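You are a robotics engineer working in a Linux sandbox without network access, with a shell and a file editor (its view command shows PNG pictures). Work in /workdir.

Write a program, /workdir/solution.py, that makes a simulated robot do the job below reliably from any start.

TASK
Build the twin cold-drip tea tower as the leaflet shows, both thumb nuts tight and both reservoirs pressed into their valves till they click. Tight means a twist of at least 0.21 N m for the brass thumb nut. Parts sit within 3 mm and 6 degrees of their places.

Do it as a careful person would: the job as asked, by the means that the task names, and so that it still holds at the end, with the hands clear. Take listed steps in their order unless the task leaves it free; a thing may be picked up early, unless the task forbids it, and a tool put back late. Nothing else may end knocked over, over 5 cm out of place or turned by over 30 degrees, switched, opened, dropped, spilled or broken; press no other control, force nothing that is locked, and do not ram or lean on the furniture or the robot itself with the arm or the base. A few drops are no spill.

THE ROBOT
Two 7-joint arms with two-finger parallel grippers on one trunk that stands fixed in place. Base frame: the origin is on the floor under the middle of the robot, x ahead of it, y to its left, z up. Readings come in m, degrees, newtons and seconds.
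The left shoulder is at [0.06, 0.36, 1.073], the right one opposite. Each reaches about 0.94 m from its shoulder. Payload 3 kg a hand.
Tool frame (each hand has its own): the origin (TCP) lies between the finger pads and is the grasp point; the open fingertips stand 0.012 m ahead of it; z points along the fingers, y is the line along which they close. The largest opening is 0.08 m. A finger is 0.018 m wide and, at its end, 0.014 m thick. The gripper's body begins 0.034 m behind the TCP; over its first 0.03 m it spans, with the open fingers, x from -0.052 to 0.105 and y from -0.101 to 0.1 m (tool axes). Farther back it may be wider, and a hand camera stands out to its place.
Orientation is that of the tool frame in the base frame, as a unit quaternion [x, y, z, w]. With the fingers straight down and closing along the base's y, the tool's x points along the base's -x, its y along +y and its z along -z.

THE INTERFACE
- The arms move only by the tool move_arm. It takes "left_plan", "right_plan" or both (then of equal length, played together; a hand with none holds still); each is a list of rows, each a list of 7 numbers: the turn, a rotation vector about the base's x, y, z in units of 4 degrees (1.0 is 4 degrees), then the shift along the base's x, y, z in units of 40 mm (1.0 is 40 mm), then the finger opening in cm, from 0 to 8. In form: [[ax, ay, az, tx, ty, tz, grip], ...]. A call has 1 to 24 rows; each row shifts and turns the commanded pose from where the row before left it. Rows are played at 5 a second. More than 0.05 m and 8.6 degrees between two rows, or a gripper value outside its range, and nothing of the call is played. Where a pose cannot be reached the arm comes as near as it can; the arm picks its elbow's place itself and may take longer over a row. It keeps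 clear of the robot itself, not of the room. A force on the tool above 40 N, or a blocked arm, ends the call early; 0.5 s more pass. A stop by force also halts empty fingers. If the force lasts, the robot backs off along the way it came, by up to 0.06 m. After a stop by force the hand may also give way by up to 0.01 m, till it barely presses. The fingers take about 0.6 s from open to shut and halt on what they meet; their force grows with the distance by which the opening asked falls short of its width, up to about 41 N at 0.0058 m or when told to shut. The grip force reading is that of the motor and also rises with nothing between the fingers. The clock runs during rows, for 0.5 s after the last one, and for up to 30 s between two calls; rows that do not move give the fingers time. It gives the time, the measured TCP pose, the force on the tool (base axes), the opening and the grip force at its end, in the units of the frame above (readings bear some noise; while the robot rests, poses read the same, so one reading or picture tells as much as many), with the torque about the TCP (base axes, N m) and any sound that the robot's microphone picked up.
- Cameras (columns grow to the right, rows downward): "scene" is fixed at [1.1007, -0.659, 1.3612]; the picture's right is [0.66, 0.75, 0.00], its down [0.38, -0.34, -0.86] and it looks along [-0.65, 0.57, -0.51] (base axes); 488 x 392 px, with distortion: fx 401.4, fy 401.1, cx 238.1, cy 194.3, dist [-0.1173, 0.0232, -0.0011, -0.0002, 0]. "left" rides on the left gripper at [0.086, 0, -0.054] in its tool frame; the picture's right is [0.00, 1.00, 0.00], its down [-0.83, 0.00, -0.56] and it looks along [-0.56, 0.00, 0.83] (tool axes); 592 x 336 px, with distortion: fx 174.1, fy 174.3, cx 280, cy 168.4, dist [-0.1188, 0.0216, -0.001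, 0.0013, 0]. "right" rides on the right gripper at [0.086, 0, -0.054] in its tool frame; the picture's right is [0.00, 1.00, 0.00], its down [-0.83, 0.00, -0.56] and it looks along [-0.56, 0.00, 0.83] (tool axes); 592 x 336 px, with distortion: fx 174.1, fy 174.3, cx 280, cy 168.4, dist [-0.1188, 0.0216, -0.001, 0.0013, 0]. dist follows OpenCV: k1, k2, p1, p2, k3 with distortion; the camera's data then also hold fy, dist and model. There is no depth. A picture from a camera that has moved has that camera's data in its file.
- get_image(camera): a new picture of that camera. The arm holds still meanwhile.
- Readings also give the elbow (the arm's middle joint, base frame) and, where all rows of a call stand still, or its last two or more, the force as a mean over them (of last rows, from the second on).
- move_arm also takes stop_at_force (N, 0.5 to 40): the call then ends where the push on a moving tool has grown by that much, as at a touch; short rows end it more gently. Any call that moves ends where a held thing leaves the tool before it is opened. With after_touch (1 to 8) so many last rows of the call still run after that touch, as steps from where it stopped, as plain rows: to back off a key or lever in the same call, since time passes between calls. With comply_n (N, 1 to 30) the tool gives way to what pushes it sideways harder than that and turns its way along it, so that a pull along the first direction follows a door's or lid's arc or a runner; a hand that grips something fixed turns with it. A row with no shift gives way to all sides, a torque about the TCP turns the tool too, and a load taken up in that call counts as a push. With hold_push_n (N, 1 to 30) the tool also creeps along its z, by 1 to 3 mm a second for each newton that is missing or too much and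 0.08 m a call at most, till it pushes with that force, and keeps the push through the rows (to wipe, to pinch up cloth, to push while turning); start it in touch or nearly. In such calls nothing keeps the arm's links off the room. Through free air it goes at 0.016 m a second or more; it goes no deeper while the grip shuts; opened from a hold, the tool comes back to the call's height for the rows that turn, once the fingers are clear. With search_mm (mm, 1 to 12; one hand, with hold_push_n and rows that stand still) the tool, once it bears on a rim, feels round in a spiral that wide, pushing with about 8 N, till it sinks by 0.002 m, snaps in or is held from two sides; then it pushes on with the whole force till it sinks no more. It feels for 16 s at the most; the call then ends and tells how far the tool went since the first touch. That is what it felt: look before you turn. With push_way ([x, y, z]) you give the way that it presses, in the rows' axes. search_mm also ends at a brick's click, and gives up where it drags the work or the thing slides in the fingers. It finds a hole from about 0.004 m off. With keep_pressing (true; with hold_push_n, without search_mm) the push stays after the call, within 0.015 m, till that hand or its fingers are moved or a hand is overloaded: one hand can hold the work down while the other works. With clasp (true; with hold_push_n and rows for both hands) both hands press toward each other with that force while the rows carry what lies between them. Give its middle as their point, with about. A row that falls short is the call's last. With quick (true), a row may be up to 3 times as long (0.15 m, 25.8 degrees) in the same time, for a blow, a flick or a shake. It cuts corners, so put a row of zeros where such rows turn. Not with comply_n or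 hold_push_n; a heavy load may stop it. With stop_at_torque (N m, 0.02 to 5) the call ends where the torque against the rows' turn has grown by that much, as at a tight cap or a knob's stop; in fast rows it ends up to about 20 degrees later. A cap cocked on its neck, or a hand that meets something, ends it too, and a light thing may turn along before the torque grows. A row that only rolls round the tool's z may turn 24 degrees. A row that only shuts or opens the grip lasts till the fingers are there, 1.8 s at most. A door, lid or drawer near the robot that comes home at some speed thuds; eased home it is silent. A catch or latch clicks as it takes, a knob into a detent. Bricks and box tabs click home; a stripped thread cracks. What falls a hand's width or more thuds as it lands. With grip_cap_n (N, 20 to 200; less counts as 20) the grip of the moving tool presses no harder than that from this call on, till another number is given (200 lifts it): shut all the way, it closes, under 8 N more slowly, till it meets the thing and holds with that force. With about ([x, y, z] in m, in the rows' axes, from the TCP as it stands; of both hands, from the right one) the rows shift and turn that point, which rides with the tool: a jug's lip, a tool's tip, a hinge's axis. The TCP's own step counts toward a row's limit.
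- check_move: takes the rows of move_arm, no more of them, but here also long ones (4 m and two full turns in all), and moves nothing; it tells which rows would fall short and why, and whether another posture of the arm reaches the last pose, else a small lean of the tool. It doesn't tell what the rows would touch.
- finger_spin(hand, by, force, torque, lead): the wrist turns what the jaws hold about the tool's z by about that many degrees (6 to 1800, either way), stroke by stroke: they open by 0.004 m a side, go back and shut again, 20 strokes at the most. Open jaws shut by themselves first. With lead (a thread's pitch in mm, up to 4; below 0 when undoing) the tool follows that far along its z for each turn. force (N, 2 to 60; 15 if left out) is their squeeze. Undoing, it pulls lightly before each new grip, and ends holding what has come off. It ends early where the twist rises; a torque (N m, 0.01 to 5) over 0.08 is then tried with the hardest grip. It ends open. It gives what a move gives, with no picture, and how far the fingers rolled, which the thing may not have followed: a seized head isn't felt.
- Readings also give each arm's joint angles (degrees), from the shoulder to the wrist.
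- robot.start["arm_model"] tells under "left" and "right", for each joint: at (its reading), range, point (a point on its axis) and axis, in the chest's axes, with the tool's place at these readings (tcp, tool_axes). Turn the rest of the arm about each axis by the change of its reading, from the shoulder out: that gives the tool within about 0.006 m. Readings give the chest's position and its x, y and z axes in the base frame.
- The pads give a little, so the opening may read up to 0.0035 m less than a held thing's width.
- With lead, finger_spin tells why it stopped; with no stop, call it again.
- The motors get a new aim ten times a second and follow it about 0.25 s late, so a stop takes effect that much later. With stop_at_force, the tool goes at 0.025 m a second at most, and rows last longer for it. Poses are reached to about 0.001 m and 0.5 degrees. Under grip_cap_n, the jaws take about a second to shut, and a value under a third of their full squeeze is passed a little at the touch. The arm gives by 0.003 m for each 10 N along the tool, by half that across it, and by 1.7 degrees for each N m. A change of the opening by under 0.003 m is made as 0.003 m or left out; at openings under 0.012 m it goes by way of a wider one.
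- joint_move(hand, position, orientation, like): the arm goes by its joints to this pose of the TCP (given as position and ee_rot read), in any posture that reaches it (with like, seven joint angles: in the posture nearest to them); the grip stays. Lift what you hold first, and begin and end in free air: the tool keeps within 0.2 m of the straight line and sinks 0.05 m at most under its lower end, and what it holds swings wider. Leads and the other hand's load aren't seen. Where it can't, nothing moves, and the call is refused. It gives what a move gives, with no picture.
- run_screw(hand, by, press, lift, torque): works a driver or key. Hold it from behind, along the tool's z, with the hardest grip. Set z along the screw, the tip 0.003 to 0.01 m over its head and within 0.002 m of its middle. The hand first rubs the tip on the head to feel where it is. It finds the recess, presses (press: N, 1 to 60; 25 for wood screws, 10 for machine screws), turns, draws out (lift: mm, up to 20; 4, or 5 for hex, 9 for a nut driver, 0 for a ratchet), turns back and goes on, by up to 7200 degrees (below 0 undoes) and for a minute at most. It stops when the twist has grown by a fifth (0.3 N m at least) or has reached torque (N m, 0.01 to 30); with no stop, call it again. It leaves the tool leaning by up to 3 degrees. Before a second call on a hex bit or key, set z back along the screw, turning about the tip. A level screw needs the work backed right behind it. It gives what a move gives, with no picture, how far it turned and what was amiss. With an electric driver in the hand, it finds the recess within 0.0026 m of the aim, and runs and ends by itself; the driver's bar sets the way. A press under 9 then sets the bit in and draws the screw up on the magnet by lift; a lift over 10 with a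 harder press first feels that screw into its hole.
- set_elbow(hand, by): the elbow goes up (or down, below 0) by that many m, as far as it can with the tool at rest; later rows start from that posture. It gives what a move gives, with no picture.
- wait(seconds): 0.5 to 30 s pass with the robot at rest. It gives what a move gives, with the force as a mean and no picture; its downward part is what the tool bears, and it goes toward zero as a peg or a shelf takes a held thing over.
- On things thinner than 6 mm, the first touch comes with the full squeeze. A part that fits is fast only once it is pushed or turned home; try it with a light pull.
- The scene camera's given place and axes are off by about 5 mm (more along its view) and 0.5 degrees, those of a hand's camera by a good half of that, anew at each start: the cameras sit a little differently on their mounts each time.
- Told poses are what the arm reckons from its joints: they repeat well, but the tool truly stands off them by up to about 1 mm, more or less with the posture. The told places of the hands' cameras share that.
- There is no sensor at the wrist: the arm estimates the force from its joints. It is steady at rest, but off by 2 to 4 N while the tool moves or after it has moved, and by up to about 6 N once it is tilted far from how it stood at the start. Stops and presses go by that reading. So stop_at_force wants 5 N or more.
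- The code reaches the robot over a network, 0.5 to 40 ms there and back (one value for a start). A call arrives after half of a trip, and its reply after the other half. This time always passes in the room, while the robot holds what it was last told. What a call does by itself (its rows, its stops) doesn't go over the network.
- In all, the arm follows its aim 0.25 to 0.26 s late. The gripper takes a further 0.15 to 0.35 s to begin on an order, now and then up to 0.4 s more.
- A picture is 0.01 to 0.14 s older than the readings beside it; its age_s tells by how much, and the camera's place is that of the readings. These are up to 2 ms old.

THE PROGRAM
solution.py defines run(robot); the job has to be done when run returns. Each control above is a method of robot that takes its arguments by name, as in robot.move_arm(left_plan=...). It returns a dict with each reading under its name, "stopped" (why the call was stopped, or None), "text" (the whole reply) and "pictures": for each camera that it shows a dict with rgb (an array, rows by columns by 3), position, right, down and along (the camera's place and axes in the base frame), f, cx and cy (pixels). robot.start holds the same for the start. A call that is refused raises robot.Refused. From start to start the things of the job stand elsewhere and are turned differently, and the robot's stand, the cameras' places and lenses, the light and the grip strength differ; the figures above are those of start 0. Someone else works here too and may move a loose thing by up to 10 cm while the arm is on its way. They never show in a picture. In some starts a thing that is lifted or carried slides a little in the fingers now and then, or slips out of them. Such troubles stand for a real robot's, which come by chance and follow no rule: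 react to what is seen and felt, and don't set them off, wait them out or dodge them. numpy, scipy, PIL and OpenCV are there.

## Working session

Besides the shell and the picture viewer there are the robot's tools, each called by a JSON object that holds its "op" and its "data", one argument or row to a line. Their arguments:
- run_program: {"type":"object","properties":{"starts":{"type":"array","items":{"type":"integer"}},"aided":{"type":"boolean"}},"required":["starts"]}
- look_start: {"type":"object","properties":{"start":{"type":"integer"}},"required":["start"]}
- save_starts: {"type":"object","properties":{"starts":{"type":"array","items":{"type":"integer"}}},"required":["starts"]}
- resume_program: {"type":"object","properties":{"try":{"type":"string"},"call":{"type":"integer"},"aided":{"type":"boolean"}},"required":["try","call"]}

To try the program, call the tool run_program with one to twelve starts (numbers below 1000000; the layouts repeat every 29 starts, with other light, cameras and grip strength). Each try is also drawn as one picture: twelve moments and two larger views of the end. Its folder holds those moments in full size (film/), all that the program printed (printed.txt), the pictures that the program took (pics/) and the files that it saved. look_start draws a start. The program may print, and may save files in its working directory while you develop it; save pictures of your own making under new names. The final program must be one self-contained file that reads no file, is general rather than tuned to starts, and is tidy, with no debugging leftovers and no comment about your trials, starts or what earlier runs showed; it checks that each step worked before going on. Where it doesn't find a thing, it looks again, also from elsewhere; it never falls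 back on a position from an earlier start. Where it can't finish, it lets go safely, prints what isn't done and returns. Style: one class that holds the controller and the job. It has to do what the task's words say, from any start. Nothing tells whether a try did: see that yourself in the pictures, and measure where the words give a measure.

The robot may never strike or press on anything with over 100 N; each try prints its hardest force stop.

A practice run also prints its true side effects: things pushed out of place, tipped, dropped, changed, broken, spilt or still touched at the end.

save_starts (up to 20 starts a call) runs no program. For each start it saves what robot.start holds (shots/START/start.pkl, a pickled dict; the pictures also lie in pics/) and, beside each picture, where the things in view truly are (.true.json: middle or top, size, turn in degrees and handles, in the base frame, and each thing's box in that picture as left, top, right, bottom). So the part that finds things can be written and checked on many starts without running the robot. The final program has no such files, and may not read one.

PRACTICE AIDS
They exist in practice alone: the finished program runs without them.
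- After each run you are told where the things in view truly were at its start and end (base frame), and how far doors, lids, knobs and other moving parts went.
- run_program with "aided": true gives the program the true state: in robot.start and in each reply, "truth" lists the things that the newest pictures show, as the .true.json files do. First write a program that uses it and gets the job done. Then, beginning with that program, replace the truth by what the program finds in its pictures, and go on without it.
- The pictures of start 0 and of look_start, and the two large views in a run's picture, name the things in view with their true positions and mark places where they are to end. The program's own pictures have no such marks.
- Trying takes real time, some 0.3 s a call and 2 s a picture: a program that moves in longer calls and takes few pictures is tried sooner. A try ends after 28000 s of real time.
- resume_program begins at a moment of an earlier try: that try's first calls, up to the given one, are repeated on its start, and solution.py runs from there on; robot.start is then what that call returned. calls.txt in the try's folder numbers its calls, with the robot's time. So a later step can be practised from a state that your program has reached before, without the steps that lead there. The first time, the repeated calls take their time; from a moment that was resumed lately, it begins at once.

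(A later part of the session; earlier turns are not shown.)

{"op": "run_program", "data": {
  "starts": [30,32,36,39],
  "aided": true
}}

```text
start 30: the program ran to its end; ended at 573 s after 385 calls; force stops 0; side effects: none; picture: runs/021_start30/film.png
truly, at the start (base frame, m): tower base middle [0.51, -0.066, 0.865], turned 0.0 degrees; tower shelf middle [0.616, 0.166, 0.759], turned 3.0 degrees; glass beaker middle [0.277, -0.182, 0.773], turned 136.0 degrees; amber brew glass middle [0.528, 0.049, 0.791], turned 6.0 degrees; white filter middle [0.372, -0.201, 0.772], turned 100.0 degrees; brass spacer middle [0.696, -0.014, 0.786], turned 15.0 degrees; black drip valve middle [0.439, 0.04, 0.77], turned 6.0 degrees; wooden lid middle [0.3, 0.014, 0.754], turned 166.0 degrees; tower shelf middle [0.612, 0.252, 0.759], turned 3.0 degrees; glass beaker middle [0.762, -0.239, 0.773], turned 22.0 degrees; amber brew glass middle [0.638, 0.045, 0.791], turned 4.0 degrees; white filter middle [0.627, -0.2, 0.772], turned 113.0 degrees; brass spacer middle [0.771, -0.034, 0.786], turned 36.0 degrees; black drip valve middle [0.728, 0.051, 0.77], turned 4.0 degrees; wooden lid middle [0.301, 0.123, 0.754], turned -43.0 degrees; brass thumb nut middle [0.451, -0.152, 0.748], turned 2.0 degrees
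truly, at the end (base frame, m): tower base middle [0.51, -0.066, 0.865], turned 0.0 degrees; tower shelf middle [0.51, -0.066, 0.859], turned -180.0 degrees; glass beaker middle [0.552, -0.066, 0.794], turned 164.0 degrees; amber brew glass middle [0.552, -0.067, 0.882], turned 23.0 degrees; white filter middle [0.467, -0.068, 0.904], turned 114.0 degrees; brass spacer middle [0.398, -0.066, 0.913], turned -24.0 degrees; black drip valve middle [0.439, 0.04, 0.77], turned 6.0 degrees; wooden lid middle [0.3, 0.014, 0.754], turned 166.0 degrees; tower shelf middle [0.51, -0.066, 0.974], turned 180.0 degrees; glass beaker middle [0.467, -0.067, 0.794], turned 115.0 degrees; amber brew glass middle [0.468, -0.067, 0.882], turned 22.0 degrees; white filter middle [0.552, -0.068, 0.904], turned 113.0 degrees; brass spacer middle [0.622, -0.066, 0.913], turned 39.0 degrees; black drip valve middle [0.728, 0.051, 0.77], turned 4.0 degrees; wooden lid middle [0.301, 0.123, 0.754], turned -43.0 degrees; brass thumb nut middle [0.451, -0.152, 0.748], turned 2.0 degrees
  #362 p [-89.2   0.9  36.2] d [ 0.5 -0.1 -0.1] [-0.19  0.09  0.09] q0.94 n252
   grip #362 [-89.6   1.   36.3] tilt 0.3 w51.9 true-belief [ 0.9 -1.5  0.5] tilt 0
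     find_tower   #362 p [509.4 -67.8 766. ] d [-0.  -0.6  0. ] [ 0.01 -0.03  0.1 ] q0.71 n849
     aim          #362 p [509.4 -67.2 990.4] d [0.  0.5 0.4] [-0.   -0.01 -0.26] q0.77 n108
   #363 move_arm: stops so far: 1
   #364 move_arm: stops so far: 1
     check_grip   #365 p [-89.6   1.   36.4] d [ 0.  -0.   0.1] [-0.    0.02  0.  ] q0.93 n250
     check_grip   #365 p [-89.2   0.9  36.4] d [ 0.4 -0.1  0. ] [-0.22  0.12  0.1 ] q0.94 n254
   grip #365 [-89.2   0.9  36.4] tilt 0.5 w51.9 true-belief [ 0.2 -1.2  0.3] tilt 0
     aim          #365 p [509.4 -67.2 990.3] d [0.1 0.6 0.3] [-0.01 -0.   -0.22] q0.75 n137
   #366 move_arm: stops so far: 1
     check_grip   #367 p [-89.2   0.9  36.4] d [0. 0. 0.] [0.   0.01 0.01] q0.94 n252
     check_grip   #367 p [-89.    0.8  36.4] d [ 0.2 -0.1  0. ] [-0.02  0.06  0.09] q0.93 n250
   grip #367 [-89.2   0.9  36.4] tilt 0.3 w51.9 true-belief [ 0.3 -1.5  0. ] tilt 0
     aim          #367 p [509.5 -67.1 990.4] d [0.1 0.6 0.4] [-0.  -0.  -0.2] q0.68 n148
   #368 move_arm: stops so far: 1
   home 976.0
   #369 move_arm: stops so far: 1
   #370 move_arm: stops so far: 1
   lower #370 1011.0->987.0 at 986.9  F [2.0, -0.7, 1.8] M [0.11, 0.32, 0.16] w51.6
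   #371 move_arm: stops so far: 1 | stopped in row 13 (left hand): the force on the tool changed by as much as was asked; the commanded pose now lies on the row's line, as far along as the tool got
   lower #371 987.0->964.0 at 978.3 TOUCH F [0.9, 0.6, 1.2] M [0.09, 0.19, 0.08] w51.6
   #372 move_arm: stops so far: 1
   fingers 62.0 -> 61.8 gf 0.0
   #373 move_arm: stops so far: 1
   #374 move_arm: stops so far: 1
     misplaced    #375 p [510.6 -67.8 975.1] d [ 1.1 -0.6  1.6] [-0.01  0.02  0.66] q0.43 n123
   #376 move_arm: stops so far: 1
   #378 move_arm: stops so far: 1
   #380 move_arm: stops so far: 1
   #382 move_arm: stops so far: 1
     misplaced    #383 p [509.8 -66.6 974.4] d [0.3 0.5 0.9] [-0.01  0.03 -0.28] q0.30 n301
     misplaced    #383 p [513.  -67.2 979.7] d [ 3.6 -0.   6.2] [0.01 0.18 0.81] q0.30 n304
   #384 move_arm: stops so far: 1
   #385 move_arm: stops so far: 1
Not done: a nut is not fitted; a nut is not fitted; a valve is not fitted; a valve is not fitted; a reservoir is not fitted; a reservoir is not fitted; a lid is not fitted; a lid is not fitted.
END #385 t573 real1379 filled 10

start 32: the program ran to its end; ended at 1105 s after 650 calls; force stops 0; side effects: none; picture: runs/021_start32/film.png
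truly, at the start (base frame, m): tower base middle [0.604, -0.081, 0.865], turned 175.0 degrees; tower shelf middle [0.674, 0.181, 0.759], turned 2.0 degrees; glass beaker middle [0.392, -0.177, 0.773], turned -53.0 degrees; amber brew glass middle [0.602, 0.044, 0.791], turned -5.0 degrees; white filter middle [0.563, -0.19, 0.772], turned 10.0 degrees; brass spacer middle [0.8, -0.027, 0.786], turned 10.0 degrees; black drip valve middle [0.512, 0.052, 0.77], turned -5.0 degrees; wooden lid middle [0.389, 0.029, 0.754], turned -67.0 degrees; tower shelf middle [0.672, 0.267, 0.759], turned 2.0 degrees; glass beaker middle [0.875, 0.062, 0.773], turned -168.0 degrees; amber brew glass middle [0.698, 0.035, 0.791], turned 7.0 degrees; white filter middle [0.708, -0.223, 0.772], turned 46.0 degrees; brass spacer middle [0.884, -0.016, 0.786], turned -37.0 degrees; black drip valve middle [0.787, 0.046, 0.77], turned 7.0 degrees; wooden lid middle [0.485, 0.168, 0.754], turned 79.0 degrees; brass thumb nut middle [0.884, -0.154, 0.748], turned -67.0 degrees
truly, at the end (base frame, m): tower base middle [0.602, -0.078, 0.865], turned 174.0 degrees; tower shelf middle [0.602, -0.078, 0.859], turned -6.0 degrees; glass beaker middle [0.56, -0.073, 0.794], turned -62.0 degrees; amber brew glass middle [0.56, -0.074, 0.882], turned -33.0 degrees; white filter middle [0.643, -0.084, 0.904], turned -18.0 degrees; brass spacer middle [0.713, -0.091, 0.913], turned -24.0 degrees; black drip valve middle [0.511, 0.052, 0.77], turned -5.0 degrees; wooden lid middle [0.389, 0.029, 0.754], turned -67.0 degrees; tower shelf middle [0.603, -0.079, 0.966], turned 174.0 degrees; glass beaker middle [0.643, -0.082, 0.794], turned -166.0 degrees; amber brew glass middle [0.643, -0.083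, 0.882], turned -3.0 degrees; white filter middle [0.56, -0.074, 0.904], turned 37.0 degrees; brass spacer middle [0.491, -0.066, 0.913], turned -72.0 degrees; black drip valve middle [0.787, 0.046, 0.77], turned 7.0 degrees; wooden lid middle [0.485, 0.168, 0.754], turned 79.0 degrees; brass thumb nut middle [0.401, -0.18, 0.748], turned 10.0 degrees
o far: 73 N | stops so far: 4
   #636 move_arm: hardest press of base, trunk or arm so far: 73 N | stops so far: 4
  !TRUTH #637 shelf [0.603, -0.08, 1.023] tilt 14 off 3
     check_grip   #637 p [89.2  0.6 39.9] d [0. 0. 0.] [-0.  0. -0.] q0.22 n44
     check_grip   #637 p [90.9  0.6 40.5] d [ 1.8 -0.   0.6] [ -3.54 -13.    -0.91] q0.99 n150
   !SLID #637 [90.9  0.6 40.5] tilt 13.1 w51.8 true-belief [0.  1.8 1.6] tilt 14
     aim          #637 p [602.3 -77.3 990.9] d [0.1 0.  0.9] [ 0.    0.   -0.01] q0.65 n60
   #638 move_arm: hardest press of base, trunk or arm so far: 73 N | stops so far: 4
     check_grip   #639 p [90.9  0.6 40.5] d [ 0. -0.  0.] [-0. -0. -0.] q0.99 n151
     check_grip   #639 p [91.   0.5 40.4] d [ 0.1 -0.1 -0.1] [-1.44  0.02 -0.74] q1.00 n152
   !SLID #639 [91.   0.5 40.4] tilt 1.6 w51.8 true-belief [-0.4  1.7  0.9] tilt 3
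     aim          #639 p [602.3 -77.3 990.9] d [0.1 0.  0.9] [ 0.    0.   -0.01] q0.65 n60
   #640 move_arm: hardest press of base, trunk or arm so far: 73 N | stops so far: 4
   home 971.2
   #641 move_arm: hardest press of base, trunk or arm so far: 73 N | stops so far: 4
   #642 move_arm: hardest press of base, trunk or arm so far: 73 N | stops so far: 4
   lower #642 1006.2->982.2 at 981.8  F [4.0, 2.5, 3.2] M [-0.31, 0.22, -0.13] w51.8
   #643 move_arm: hardest press of base, trunk or arm so far: 73 N | stops so far: 4 | stopped in row 10 (left hand): the force on the tool changed by as much as was asked; the commanded pose now lies on the row's line, as far along as the tool got
   lower #643 982.2->959.2 at 973.8 TOUCH F [2.1, 3.8, 4.9] M [-0.34, 0.15, -0.16] w51.8
   #644 move_arm: hardest press of base, trunk or arm so far: 73 N | stops so far: 4
   fingers 62.0 -> 61.8 gf 0.1
   #645 move_arm: hardest press of base, trunk or arm so far: 73 N | stops so far: 4
   #646 move_arm: hardest press of base, trunk or arm so far: 73 N | stops so far: 4
     misplaced    #647 p [602.9 -76.8 974.9] d [0.6 0.5 1.4] [0.   0.02 0.27] q0.97 n217
   #648 move_arm: hardest press of base, trunk or arm so far: 73 N | stops so far: 4
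   #649 move_arm: hardest press of base, trunk or arm so far: 73 N | stops so far: 4
   #650 move_arm: hardest press of base, trunk or arm so far: 73 N | stops so far: 4
Not done: a nut is not fitted; a nut is not fitted; a valve is not fitted; a valve is not fitted; a reservoir is not fitted; a reservoir is not fitted; a lid is not fitted; a lid is not fitted.
END #650 t1105 real2962 filled 10

start 36: the program ran to its end; ended at 364 s after 225 calls; force stops 0; side effects: none; picture: runs/021_start36/film.png
truly, at the start (base frame, m): tower base middle [0.518, -0.054, 0.865], turned -3.0 degrees; tower shelf middle [0.848, 0.095, 0.747], turned -113.0 degrees; glass beaker middle [0.316, -0.196, 0.773], turned -139.0 degrees; amber brew glass middle [0.513, 0.057, 0.791], turned -6.0 degrees; white filter middle [0.496, -0.186, 0.772], turned 173.0 degrees; brass spacer middle [0.693, -0.016, 0.786], turned 8.0 degrees; black drip valve middle [0.423, 0.066, 0.77], turned -6.0 degrees; wooden lid middle [0.324, 0.067, 0.754], turned 38.0 degrees; tower shelf middle [0.576, 0.253, 0.759], turned -3.0 degrees; glass beaker middle [0.788, -0.094, 0.773], turned 87.0 degrees; amber brew glass middle [0.615, 0.065, 0.791], turned -4.0 degrees; white filter middle [0.651, -0.206, 0.772], turned -53.0 degrees; brass spacer middle [0.741, -0.023, 0.786], turned -15.0 degrees; black drip valve middle [0.704, 0.058, 0.77], turned -4.0 degrees; wooden lid middle [0.384, 0.189, 0.754], turned 1.0 degrees; brass thumb nut middle [0.804, -0.19, 0.748], turned 30.0 degrees
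truly, at the end (base frame, m): tower base middle [0.518, -0.054, 0.865], turned -3.0 degrees; tower shelf middle [0.848, 0.095, 0.747], turned -113.0 degrees; glass beaker middle [0.476, -0.053, 0.794], turned -159.0 degrees; amber brew glass middle [0.513, 0.057, 0.791], turned -6.0 degrees; white filter middle [0.496, -0.186, 0.772], turned 173.0 degrees; brass spacer middle [0.693, -0.016, 0.786], turned 8.0 degrees; black drip valve middle [0.423, 0.066, 0.77], turned -6.0 degrees; wooden lid middle [0.324, 0.067, 0.754], turned 38.0 degrees; tower shelf middle [0.576, 0.253, 0.759], turned -3.0 degrees; glass beaker middle [0.965, -0.155, 0.768], turned 64.0 degrees; amber brew glass middle [0.615, 0.065, 0.791], turned -4.0 degrees; white filter middle [0.651, -0.206, 0.772], turned -53.0 degrees; brass spacer middle [0.741, -0.023, 0.786], turned -15.0 degrees; black drip valve middle [0.704, 0.058, 0.77], turned -4.0 degrees; wooden lid middle [0.384, 0.189, 0.754], turned 1.0 degrees; brass thumb nut middle [0.804, -0.19, 0.748], turned 30.0 degrees
7) spac(694,-16) spac(742,-23) nut(569,-192) nut(804,-190) valv(424,66) valv(705,58) rese(301,-90) rese(708,-106) lid(324,66) lid(384,188)
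 mount left [ 2.5   2.09 -5.15] [ 0.09 -0.03  0.03]
 mount right [ 1.2  -0.44 -1.25] [-0.16 -0.14  0.19]
Setback: no beaker can be reached.
   #221 move_arm: the left forearm leant on something, up to 114 N | hardest press of base, trunk or arm so far: 54 N | stops so far: 1 | stopped in row 7 (left hand): the arm was blocked (forearm on something outside); the commanded pose is now the measured one
Setback: a move ended early (stopped in row 7 (left hand): the arm was blocked (forearm on something outside); the commanded pose is now the measured one).
   #222 move_arm: the left forearm leant on something, up to 50 N | hardest press of base, trunk or arm so far: 54 N | stops so far: 2 | stopped in row 1 (left hand): the arm was blocked (forearm on something outside); the commanded pose is now the measured one
Setback: a move ended early (stopped in row 1 (left hand): the arm was blocked (forearm on something outside); the commanded pose is now the measured one).
   #223 move_arm: hardest press of base, trunk or arm so far: 54 N | stops so far: 2
   #224 move_arm: the left forearm leant on something, up to 93 N | hardest press of base, trunk or arm so far: 54 N | stops so far: 3 | stopped in row 2 (left hand): the arm was blocked (forearm on something outside); the commanded pose is now the measured one
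Setback: a move ended early (stopped in row 2 (left hand): the arm was blocked (forearm on something outside); the commanded pose is now the measured one).
   #225 move_arm: the left forearm leant on something, up to 80 N | hardest press of base, trunk or arm so far: 54 N | stops so far: 4 | stopped in row 2 (left hand): the arm was blocked (forearm on something outside); the commanded pose is now the measured one
The arms are not parked: a move ended early (stopped in row 2 (left hand): the arm was blocked (forearm on something outside); the commanded pose is now the measured one).
Not done: a beaker is not fitted; a shelf is not fitted; a brew glass is not fitted; a brew glass is not fitted; a filter is not fitted; a filter is not fitted; a spacer is not fitted; a spacer is not fitted; a shelf is not fitted; a nut is not fitted; a nut is not fitted; a valve is not fitted; a valve is not fitted; a reservoir is not fitted; a reservoir is not fitted; a lid is not fitted; a lid is not fitted.
END #225 t364 real792 filled 1

start 39: the program ran to its end; ended at 690 s after 384 calls; force stops 0; side effects: none; picture: runs/021_start39/film.png
truly, at the start (base frame, m): tower base middle [0.591, 0.009, 0.865], turned 1.0 degrees; tower shelf middle [0.646, 0.278, 0.759], turned -2.0 degrees; glass beaker middle [0.407, -0.108, 0.773], turned 11.0 degrees; amber brew glass middle [0.597, 0.162, 0.791], turned 15.0 degrees; white filter middle [0.493, -0.088, 0.772], turned 1.0 degrees; brass spacer middle [0.793, 0.069, 0.786], turned -12.0 degrees; black drip valve middle [0.51, 0.139, 0.77], turned 15.0 degrees; wooden lid middle [0.393, 0.134, 0.754], turned 149.0 degrees; tower shelf middle [0.65, 0.364, 0.759], turned -2.0 degrees; glass beaker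 middle [0.795, -0.11, 0.773], turned 179.0 degrees; amber brew glass middle [0.718, 0.146, 0.791], turned -5.0 degrees; white filter middle [0.9, -0.044, 0.772], turned -158.0 degrees; brass spacer middle [0.886, 0.098, 0.786], turned 33.0 degrees; black drip valve middle [0.808, 0.137, 0.77], turned -5.0 degrees; wooden lid middle [0.406, 0.327, 0.754], turned -3.0 degrees; brass thumb nut middle [0.603, -0.094, 0.748], turned -71.0 degrees
truly, at the end (base frame, m): tower base middle [0.588, 0.003, 0.865], turned 1.0 degrees; tower shelf middle [0.588, 0.004, 0.859], turned 1.0 degrees; glass beaker middle [0.63, 0.004, 0.794], turned 49.0 degrees; amber brew glass middle [0.597, 0.162, 0.791], turned 15.0 degrees; white filter middle [0.493, -0.088, 0.772], turned 1.0 degrees; brass spacer middle [0.793, 0.069, 0.786], turned -12.0 degrees; black drip valve middle [0.51, 0.139, 0.77], turned 15.0 degrees; wooden lid middle [0.393, 0.134, 0.754], turned 149.0 degrees; tower shelf middle [0.65, 0.364, 0.759], turned -2.0 degrees; glass beaker middle [0.546, 0.003, 0.794], turned 0.0 degrees; amber brew glass middle [0.718, 0.146, 0.791], turned -5.0 degrees; white filter middle [0.9, -0.044, 0.772], turned -158.0 degrees; brass spacer middle [0.886, 0.098, 0.786], turned 33.0 degrees; black drip valve middle [0.808, 0.137, 0.77], turned -5.0 degrees; wooden lid middle [0.406, 0.327, 0.754], turned -3.0 degrees; brass thumb nut middle [0.603, -0.094, 0.748], turned -71.0 degrees
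m: stops so far: 3
   #366 move_arm: stops so far: 3
   #369 move_arm: stops so far: 3
   #372 move_arm: stops so far: 3
     find_tower   #374 p [589.2   3.3 765.9] d [ 0.   0.1 -0.1] [-0.08 -0.04  0.01] q0.57 n1529
     find_tower   #374 p [659.1 382.1 767.3] d [1.1 8.1 1.3] [-0.   -0.    1.21] q0.29 n557
     find_tower   #374 p [654.7 336.6 766.1] d [ 2.7 -7.4  0.1] [-0.01  0.01 -1.59] q0.23 n505
     find_tower   #374 p [687.1 356.  765.2] d [-0.9 -6.  -0.8] [-0.    0.    0.43] q0.20 n425
SURVEY #374 tower [589.2   3.3 766. ] 0.59 shel(651,363) shel(496,348) brew(599,162) brew(719,147) filt(901,-44) filt(495,-89) spac(887,98) spac(794,69) nut(681,-107) nut(604,-95) valv(512,139) valv(809,137) rese(412,-1) rese(778,-13) lid(395,133) lid(407,326)
 mount left [0.33 1.59 3.16] [ 0.02  0.15 -0.06]
 mount right [ 0.9 -2.5 -1.4] [-0.21  0.07 -0.45]
TAKE #374 t651 real1525 shelf left [496. 348. 757.] tilt 0 along 35 aside 0 roll 0 yaws -151 1 gap 15.9 
   #375 move_arm: stops so far: 3
   #376 move_arm: stops so far: 3
   #377 set_elbow: stops so far: 3
   #378 move_arm: stops so far: 3
     approach.locate #379 p [484.9 358.2 755.5] d [-10.8   9.7  -1.6] [ 0. -0.  0.] q0.12 n21
Setback: the shelf is not where it was.
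   #380 move_arm: stops so far: 3
   #381 move_arm: stops so far: 3
   #382 move_arm: stops so far: 3
   #383 move_arm: the left forearm leant on something, up to 56 N | stops so far: 4 | stopped in row 7 (left hand): the arm was blocked; the commanded pose is now the measured one
Setback: a move ended early (stopped in row 7 (left hand): the arm was blocked; the commanded pose is now the measured one).
   #384 move_arm: the left forearm leant on something, up to 58 N | hardest press of base, trunk or arm so far: 53 N | stops so far: 5 | stopped in row 2 (left hand): the arm was blocked (forearm on something outside); the commanded pose is now the measured one
The arms are not parked: a move ended early (stopped in row 2 (left hand): the arm was blocked (forearm on something outside); the commanded pose is now the measured one).
Not done: a shelf is not fitted; a brew glass is not fitted; a brew glass is not fitted; a filter is not fitted; a filter is not fitted; a spacer is not fitted; a spacer is not fitted; a shelf is not fitted; a nut is not fitted; a nut is not fitted; a valve is not fitted; a valve is not fitted; a reservoir is not fitted; a reservoir is not fitted; a lid is not fitted; a lid is not fitted.
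END #384 t690 real1576 filled 2
```

```bash
cd /workdir; cat > pr.sh <<'E'
#!/bin/bash
# usage: pr.sh rundir [pattern]
sed -E 's/hardest press of base, trunk or arm so far: [0-9]+ N( \| )?//; s/stops so far: [0-9]+( \| )?//; s/stopped in row [0-9]+ \([a-z]+ hand\): the force on the tool changed by as much as was asked.*//; s/; the commanded pose is now the measured one//' runs/$1*/printed.txt | grep -vE '^   #[0-9]+ [a-z_]+: *$' | grep -E "${2:-.}" | cut -c1-${W:-230}
E
chmod +x pr.sh; ./pr.sh 021_start30 'TAKE|Setback|!|#[0-9]+ (move|set|finger)|misplaced|home|TOUCH|SURVEY'
```

```text
SURVEY #35 tower [508.9 -66.6 766. ] 0.07 beak(277,-183) beak(761,-241) shel(611,252) shel(615,166) brew(528,48) brew(638,45) filt(626,-201) filt(372,-202) spac(770,-34) spac(695,-14) nut(450,-153) nut(522,-167) valv(727,51) valv(
TAKE #35 t45 real117 beaker left [ 277. -183.  806.] tilt 0 along 0 aside 0 roll 0 yaws -68 -41 gap 14.1 
   home 819.3
   lower #58 827.3->807.3 at 820.3 TOUCH F [-0.8, 0.2, 1.8] M [0.22, -0.03, -0.07] w55.4
     misplaced    #62 p [551.6 -66.8 827.3] d [-0.2 -0.1  0.3] [ 0.   -0.01 -0.  ] q0.72 n205
TAKE #62 t99 real226 beaker right [ 761. -241.  806.] tilt 24 along 0 aside 0 roll 0 yaws -46 44 gap 18.4 
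   home 822.5
   lower #85 830.5->810.5 at 823.6 TOUCH F [-1.2, -1.1, -0.2] M [0.08, -0.28, 0.06] w54.5
     misplaced    #89 p [466.5 -66.7 827.5] d [-0.4 -0.   0.5] [-0.  0.  0.] q0.64 n148
TAKE #89 t137 real313 shelf left [615. 166. 766.] tilt 0 along 35 aside 0 roll 0 yaws -177 0 gap 4.2 
   !SLID #106 [35.5  0.4  3.2] tilt 3.4 w51.6 true-belief [0.4 0.2 0.9] tilt 3
   home 867.7
   lower #129 873.7->855.7 at 868.4 TOUCH F [0.2, 1.1, -0.1] M [-0.02, -0.08, 0.02] w51.6
     misplaced    #133 p [510.1 -67.4 866.8] d [ 0.2 -1.   0.3] [-0.    0.03 -0.06] q0.88 n210
TAKE #133 t211 real485 brew glass left [528.  48. 832.] tilt 0 along 0 aside 0 roll 0 yaws -58 -41 gap 21.1 
   home 915.8
   lower #157 920.8->903.8 at 916.6 TOUCH F [0.2, 1.4, 0.2] M [-0.18, 0.01, -0.06] w53.6
     misplaced    #161 p [552.5 -67.8 923.8] d [ 0.4 -0.5  0.8] [ 0.01  0.02 -0.  ] q0.74 n199
TAKE #161 t248 real572 brew glass left [638.  45. 832.] tilt 0 along 0 aside 0 roll 0 yaws -61 -42 gap 19.4 
   home 916.4
   lower #185 921.4->904.4 at 917.3 TOUCH F [-0.4, 0.0, 1.7] M [0.17, -0.07, 0.06] w53.4
     misplaced    #189 p [468.2 -67.8 923.8] d [-0.1 -0.4  0.8] [0.   0.03 0.  ] q0.75 n200
TAKE #189 t285 real680 filter right [ 372. -202.  804.] tilt 0 along 0 aside 0 roll 0 yaws 27 36 gap 5.0 
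   home 937.4
   lower #215 943.4->925.4 at 937.9 TOUCH F [-1.8, -0.9, 0.3] M [0.05, -0.12, 0.19] w10.7
     misplaced    #219 p [466.9 -67.7 935.3] d [-0.9  0.2 -0.7] [ 0. -0. -0.] q0.72 n23
TAKE #219 t327 real783 filter right [ 626. -201.  804.] tilt 0 along 0 aside 0 roll 0 yaws 40 35 gap 5.0 
   home 936.6
   lower #244 942.6->924.6 at 936.8 TOUCH F [-0.9, 0.6, -0.3] M [-0.01, -0.24, -0.08] w10.7
     misplaced    #248 p [551.8 -67.8 935.6] d [-0.2  0.1 -0.4] [ 0. -0.  0.] q0.96 n25
TAKE #248 t369 real882 spacer left [695. -14. 832.] tilt 0 along 0 aside 0 roll 0 yaws -11 -52 gap 5.0 
   home 961.0
   lower #277 967.0->949.0 at 962.1 TOUCH F [0.1, 1.1, 0.8] M [-0.02, -0.02, 0.04] w17.4
     misplaced    #281 p [397.6 -66.3 959.1] d [-0.3  0.4  0.1] [ 0.01 -0.   -0.  ] q0.85 n81
TAKE #281 t418 real997 spacer left [770. -34. 832.] tilt -16 along 0 aside 0 roll 0 yaws -29 -37 gap 7.7 
   #289 move_arm: the left forearm leant on something, up to 23 N | stopped in row 7 (left hand): the arm was blocked (forearm on something outside)
Setback: a move ended early (stopped in row 7 (left hand): the arm was blocked (forearm on something outside)).
   #290 move_arm: the left forearm leant on something, up to 7 N | 
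SURVEY #307 tower [509.5 -66.5 766. ] 0.22 spac(770,-33) shel(612,252) nut(522,-167) nut(450,-152) valv(727,51) valv(438,39) rese(746,-144) rese(321,-96) lid(300,122) lid(299,13)
TAKE #307 t446 real1068 spacer right [770. -33. 832.] tilt 0 along 0 aside 0 roll 0 yaws 25 28 gap 5.0 
   home 961.1
   lower #335 967.1->949.1 at 962.6 TOUCH F [-1.7, 1.1, 1.2] M [-0.24, -0.2, 0.17] w17.4
     misplaced    #339 p [621.  -66.9 959.2] d [-0.3 -0.4  0.2] [-0.01  0.   -0.  ] q0.95 n86
TAKE #339 t502 real1203 shelf left [612. 252. 766.] tilt -20 along -95 aside -5 roll 4 yaws 2 -180 gap 5.0 
   !SLID #358 [-89.6   1.   36.3] tilt 0.3 w51.9 true-belief [ 0.3 -1.5 -0. ] tilt 0
   home 976.0
   lower #371 987.0->964.0 at 978.3 TOUCH F [0.9, 0.6, 1.2] M [0.09, 0.19, 0.08] w51.6
     misplaced    #375 p [510.6 -67.8 975.1] d [ 1.1 -0.6  1.6] [-0.01  0.02  0.66] q0.43 n123
     misplaced    #383 p [509.8 -66.6 974.4] d [0.3 0.5 0.9] [-0.01  0.03 -0.28] q0.30 n301
     misplaced    #383 p [513.  -67.2 979.7] d [ 3.6 -0.   6.2] [0.01 0.18 0.81] q0.30 n304
```

```bash
cd /workdir; ./pr.sh 021_start36 | head -90
```

```text
     calibrate    #26 p [518.5 -54.9 765.4] d [-1.5 -0.9 -0.6] [ 0.   -0.    1.26] q0.95 n1016
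     calibrate    #26 p [518.6 -55.  764.5] d [ 0.2 -0.1 -0.8] [ 0.08  0.05 -0.03] q0.86 n1851
     calibrate    #35 p [518.4 -54.8 765.9] d [-0.2  0.2 -0.1] [0.01 0.   0.06] q0.95 n1076
     calibrate    #35 p [518.4 -54.8 765.9] d [-0.  0. -0.] [ 0.01 -0.01  0.03] q0.87 n1977
     survey       #17 p [518.  316.1 740.5] d [-2.  -7.9  0.5] [-0.18 -0.04 -0.79] q0.90 n867
SURVEY #35 tower [518.4 -54.8 766. ] -2.68 beak(317,-197) beak(788,-95) shel(576,253) shel(849,94) brew(616,65) brew(513,58) filt(652,-206) filt(497,-187) spac(741,-24) spac(694,-16) nut(569,-192) nut(804,-190) valv(705,58) valv(4
 mount left [ 2.5   2.09 -5.15] [ 0.09 -0.03  0.03]
 mount right [ 1.2  -0.44 -1.25] [-0.16 -0.14  0.19]
TAKE #35 t44 real110 beaker right [ 317. -197.  805.] tilt 24 along 0 aside 0 roll 0 yaws 56 36 gap 17.8 
     approach.locate #38 p [ 316.4 -196.3  805.3] d [-0.3  0.5  0.3] [-0. -0.  0.] q0.78 n120
     is_there     #38 p [ 316.4 -196.3  805.6] d [-0.  -0.1  0.3] [-0. -0.  0.] q0.79 n121
     approach.locate #40 p [ 316.6 -196.4  806.3] d [ 0.2 -0.2  1. ] [-0.   -0.01 -0.  ] q0.75 n316
     is_there     #40 p [ 316.6 -196.5  806.5] d [-0.1 -0.1  0.3] [-0.   -0.01 -0.  ] q0.79 n211
   lower #42 831.9->801.9 at 801.5  F [0.8, -0.9, 0.6] M [0.03, 0.11, -0.09] w76.0
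     is_there     #43 p [ 316.3 -196.8  806.7] d [-0.3 -0.3  0.4] [ 0.02 -0.01  0.  ] q0.84 n206
   fingers 0.0 -> 54.0 gf 27.7
     take         #45 p [ 3.6  0.4 -4. ] d [ 0.4  0.4 -0.2] [-0.01 -0.09 -0.  ] q0.77 n127
   lower #46 801.5->836.5 at 836.4  F [-0.8, -2.4, -3.1] M [0.01, -0.11, -0.23] w54.0
 FIT #46 beaker -0.042
     check_grip   #49 p [ 3.6  0.4 -4. ] d [-0. -0.  0.] [-0.   -0.01 -0.  ] q0.65 n103
     check_grip   #49 p [ 3.9  0.4 -0. ] d [0.3 0.  3.9] [-0.   -2.38 -0.  ] q0.54 n86
   grip #49 [ 3.6  0.4 -4. ] tilt 0.3 w54.0 true-belief [-0.3  0.3  0.7] tilt 0
     find_tower   #49 p [518.1 -54.5 766. ] d [-0.3  0.3  0. ] [-0.   -0.    0.02] q0.89 n126
     check_grip   #52 p [ 3.6  0.4 -4. ] d [-0. -0. -0.] [ 0. -0.  0.] q0.70 n111
     check_grip   #52 p [ 3.5  0.3 -3.9] d [-0.1 -0.   0. ] [ 0.01 -0.03  0.  ] q0.71 n113
   grip #52 [ 3.6  0.4 -4. ] tilt 0.3 w54.0 true-belief [-0.2  0.2  0.4] tilt 0
     check_grip   #54 p [ 3.6  0.3 -4. ] d [ 0. -0.  0.] [0. 0. 0.] q0.72 n115
     check_grip   #54 p [ 3.6  0.3 -3.9] d [-0. -0.  0.] [0.01 0.05 0.01] q0.74 n117
   grip #54 [ 3.6  0.4 -4. ] tilt 0.3 w54.0 true-belief [-0.3  0.4  0.1] tilt 0
   home 821.9
   lower #56 829.9->809.9 at 822.7 TOUCH F [0.5, -0.8, 0.0] M [-0.02, 0.15, -0.17] w54.0
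   fingers 66.0 -> 66.0 gf 0.1
     misplaced    #60 p [476.3 -53.1 828. ] d [ 0.1 -0.5  1. ] [-0.01  0.01 -0.  ] q0.66 n152
TAKE #60 t88 real203 beaker right [788. -95. 805.] tilt 8 along 0 aside 0 roll 0 yaws -44 39 gap 5.2 
     approach.locate #64 p [789.3 -94.5 805.4] d [0.9 0.1 0.1] [-0.01 -0.    0.  ] q0.71 n120
     is_there     #64 p [789.3 -94.5 805.5] d [-0.  -0.   0.1] [-0.   -0.01  0.  ] q0.71 n120
  !TRUTH #66 beaker [0.874, -0.112, 0.773] tilt 0 off 86
     approach.locate #66 p [789.1 -94.6 805.5] d [-0.1 -0.1  0.1] [-0.01 -0.01  0.  ] q0.34 n155
     is_there     #66 p [788.5 -94.7 805.6] d [-0.6 -0.1  0.1] [-0.  0.  0.] q0.14 n41
Setback: the beaker is not where it was.
     find_tower   #84 p [518.5 -54.4 765.6] d [ 0.4  0.1 -0.4] [ 0.01 -0.01 -0.04] q0.84 n1729
     find_tower   #84 p [518.5 -54.4 765.6] d [-1.5 -0.4 -0.4] [ 0.01 -0.01  1.3 ] q0.84 n1730
     find_tower   #84 p [814.3 102.  765.6] d [-7.7 -4.  -0.4] [0.   0.   0.08] q0.18 n404
     find_tower   #84 p [569.1 262.7 765.9] d [-6.9 -5.3 -0.1] [-0.01 -0.   -0.27] q0.19 n355
SURVEY #84 tower [518.5 -54.4 766. ] -2.7 beak(874,-112) shel(576,253) shel(849,94) brew(513,57) brew(615,65) filt(652,-206) filt(497,-187) spac(742,-23) spac(694,-16) nut(569,-192) nut(804,-190) valv(705,58) valv(424,66) rese(301
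 mount left [ 2.5   2.09 -5.15] [ 0.09 -0.03  0.03]
 mount right [ 1.2  -0.44 -1.25] [-0.16 -0.14  0.19]
TAKE #84 t113 real266 beaker right [ 874. -112.  805.] tilt -32 along 0 aside 0 roll 0 yaws 49 83 gap 3.6 
     approach.locate #88 p [ 874.6 -110.7  805.3] d [0.5 0.9 0.3] [ 0.03 -0.01 -0.  ] q0.66 n147
     is_there     #88 p [ 874.6 -110.7  805.4] d [-0.  -0.   0.2] [ 0.04 -0.01 -0.  ] q0.65 n145
     approach.locate #90 p [ 874.4 -111.1  806.1] d [-0.2 -0.4  0.9] [0.06 0.01 0.  ] q0.64 n365
     is_there     #90 p [ 875.  -110.5  805.8] d [ 0.6  0.6 -0.3] [ 0.05 -0.02  0.  ] q0.68 n238
   lower #92 832.1->802.1 at 801.9  F [-0.3, 1.4, 0.4] M [-0.12, -0.21, 0.01] w76.0
     is_there     #93 p [ 874.7 -110.9  806.7] d [0.4 0.2 0.6] [ 0.04 -0.02  0.  ] q0.62 n235
   fingers 0.0 -> 55.0 gf 28.3
     take         #95 p [-4.6  0.4 -3.4] d [-0.5  0.4 -0.7] [-0.04 -0.02  0.02] q0.69 n199
   lower #96 801.7->836.7 at 837.8  F [-0.1, 1.0, -3.5] M [0.18, -0.17, -0.32] w55.0
 FIT #96 beaker 0.042
   #97 move_arm: stopped in row 4 (right hand): the held thing left the tool
Setback: a move ended early (stopped in row 4 (right hand): the held thing left the tool).
   lower #98 955.3->985.3 at 985.7  F [-1.5, 1.5, -4.0] M [-0.15, -0.24, -0.31] w0.0
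While putting it back: the beaker slipped out of the fingers.
  !TRUTH #103 beaker [0.965, -0.155, 0.768] tilt 90 off 101
     find_tower   #116 p [518.5 -54.8 765.4] d [ 0.  -0.3 -0.6] [ 0.01  0.   -0.03] q0.83 n2076
     find_tower   #116 p [518.5 -54.8 765.4] d [-1.5 -0.8 -0.6] [0.   0.01 1.27] q0.83 n2064
     find_tower   #116 p [583.1 281.5 767.2] d [-0.9  5.5  1.2] [-0.   -0.    1.35] q0.35 n741
     find_tower   #116 p [870.4  85.4 764.9] d [ 8.4 -4.6 -1.1] [ 0.   -0.   -0.56] q0.21 n346
SURVEY #116 tower [518.5 -54.8 766. ] -2.73 beak(959,-149) shel(576,253) shel(849,94) brew(513,57) brew(615,64) filt(652,-207) filt(497,-187) spac(741,-24) spac(694,-16) nut(569,-192) nut(804,-190) valv(424,66) valv(705,58) rese(3
 mount left [ 2.5   2.09 -5.15] [ 0.09 -0.03  0.03]
 mount right [ 1.2  -0.44 -1.25] [-0.16 -0.14  0.19]
Setback: no beaker can be reached.
     find_tower   #133 p [518.6 -54.6 765.4] d [ 0.1  0.2 -0.6] [ 0.01 -0.02  0.01] q0.84 n1911
     find_tower   #133 p [518.6 -54.6 765.4] d [-1.4 -0.6 -0.6] [ 0.01 -0.02  1.27] q0.85 n1904
     find_tower   #133 p [582.9 281.4 767.3] d [-1.1  5.4  1.3] [-0.01 -0.    1.3 ] q0.35 n721
     find_tower   #133 p [872.1  84.9 764.5] d [10.1 -7.1 -1.5] [ 0.   -0.   -1.13] q0.19 n335
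SURVEY #133 tower [518.6 -54.6 766. ] -2.73 beak(955,-159) shel(576,253) shel(849,94) brew(616,65) brew(513,58) filt(497,-187) filt(652,-206) spac(741,-23) spac(694,-16) nut(569,-192) nut(804,-190) valv(705,58) valv(424,66) rese(3
 mount left [ 2.5   2.09 -5.15] [ 0.09 -0.03  0.03]
 mount right [ 1.2  -0.44 -1.25] [-0.16 -0.14  0.19]
Setback: no beaker can be reached.
     find_tower   #150 p [518.6 -54.5 765.5] d [-0.   0.1 -0.5] [ 0.01 -0.03  0.01] q0.86 n1770
     find_tower   #150 p [518.6 -54.5 765.5] d [-1.4 -0.5 -0.5] [ 0.01 -0.02  1.28] q0.85 n1760
     find_tower   #150 p [572.2 282.4 767.2] d [-7.8  6.4  1.2] [-0.   -0.    1.47] q0.34 n628
     find_tower   #150 p [814.9 101.4 765.5] d [-7.1 -4.6 -0.5] [ 0.    0.01 -0.16] q0.17 n387
SURVEY #150 tower [518.6 -54.5 766. ] -2.72 beak(953,-167) shel(576,253) shel(848,94) brew(513,57) brew(616,65) filt(652,-206) filt(497,-187) spac(741,-23) spac(694,-16) nut(569,-192) nut(804,-190) valv(705,58) valv(424,66) rese(3
 mount left [ 2.5   2.09 -5.15] [ 0.09 -0.03  0.03]
 mount right [ 1.2  -0.44 -1.25] [-0.16 -0.14  0.19]
Setback: no beaker can be reached.
     find_tower   #167 p [518.6 -54.7 765.5] d [-0.  -0.2 -0.5] [ 0.01  0.01 -0.02] q0.83 n2068
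     find_tower   #167 p [518.6 -54.7 765.5] d [-1.4 -0.7 -0.5] [0.01 0.01 1.27] q0.82 n2057
     find_tower   #167 p [582.4 281.5 767.2] d [-1.6  5.5  1.2] [-0.   -0.01  1.36] q0.35 n715
```

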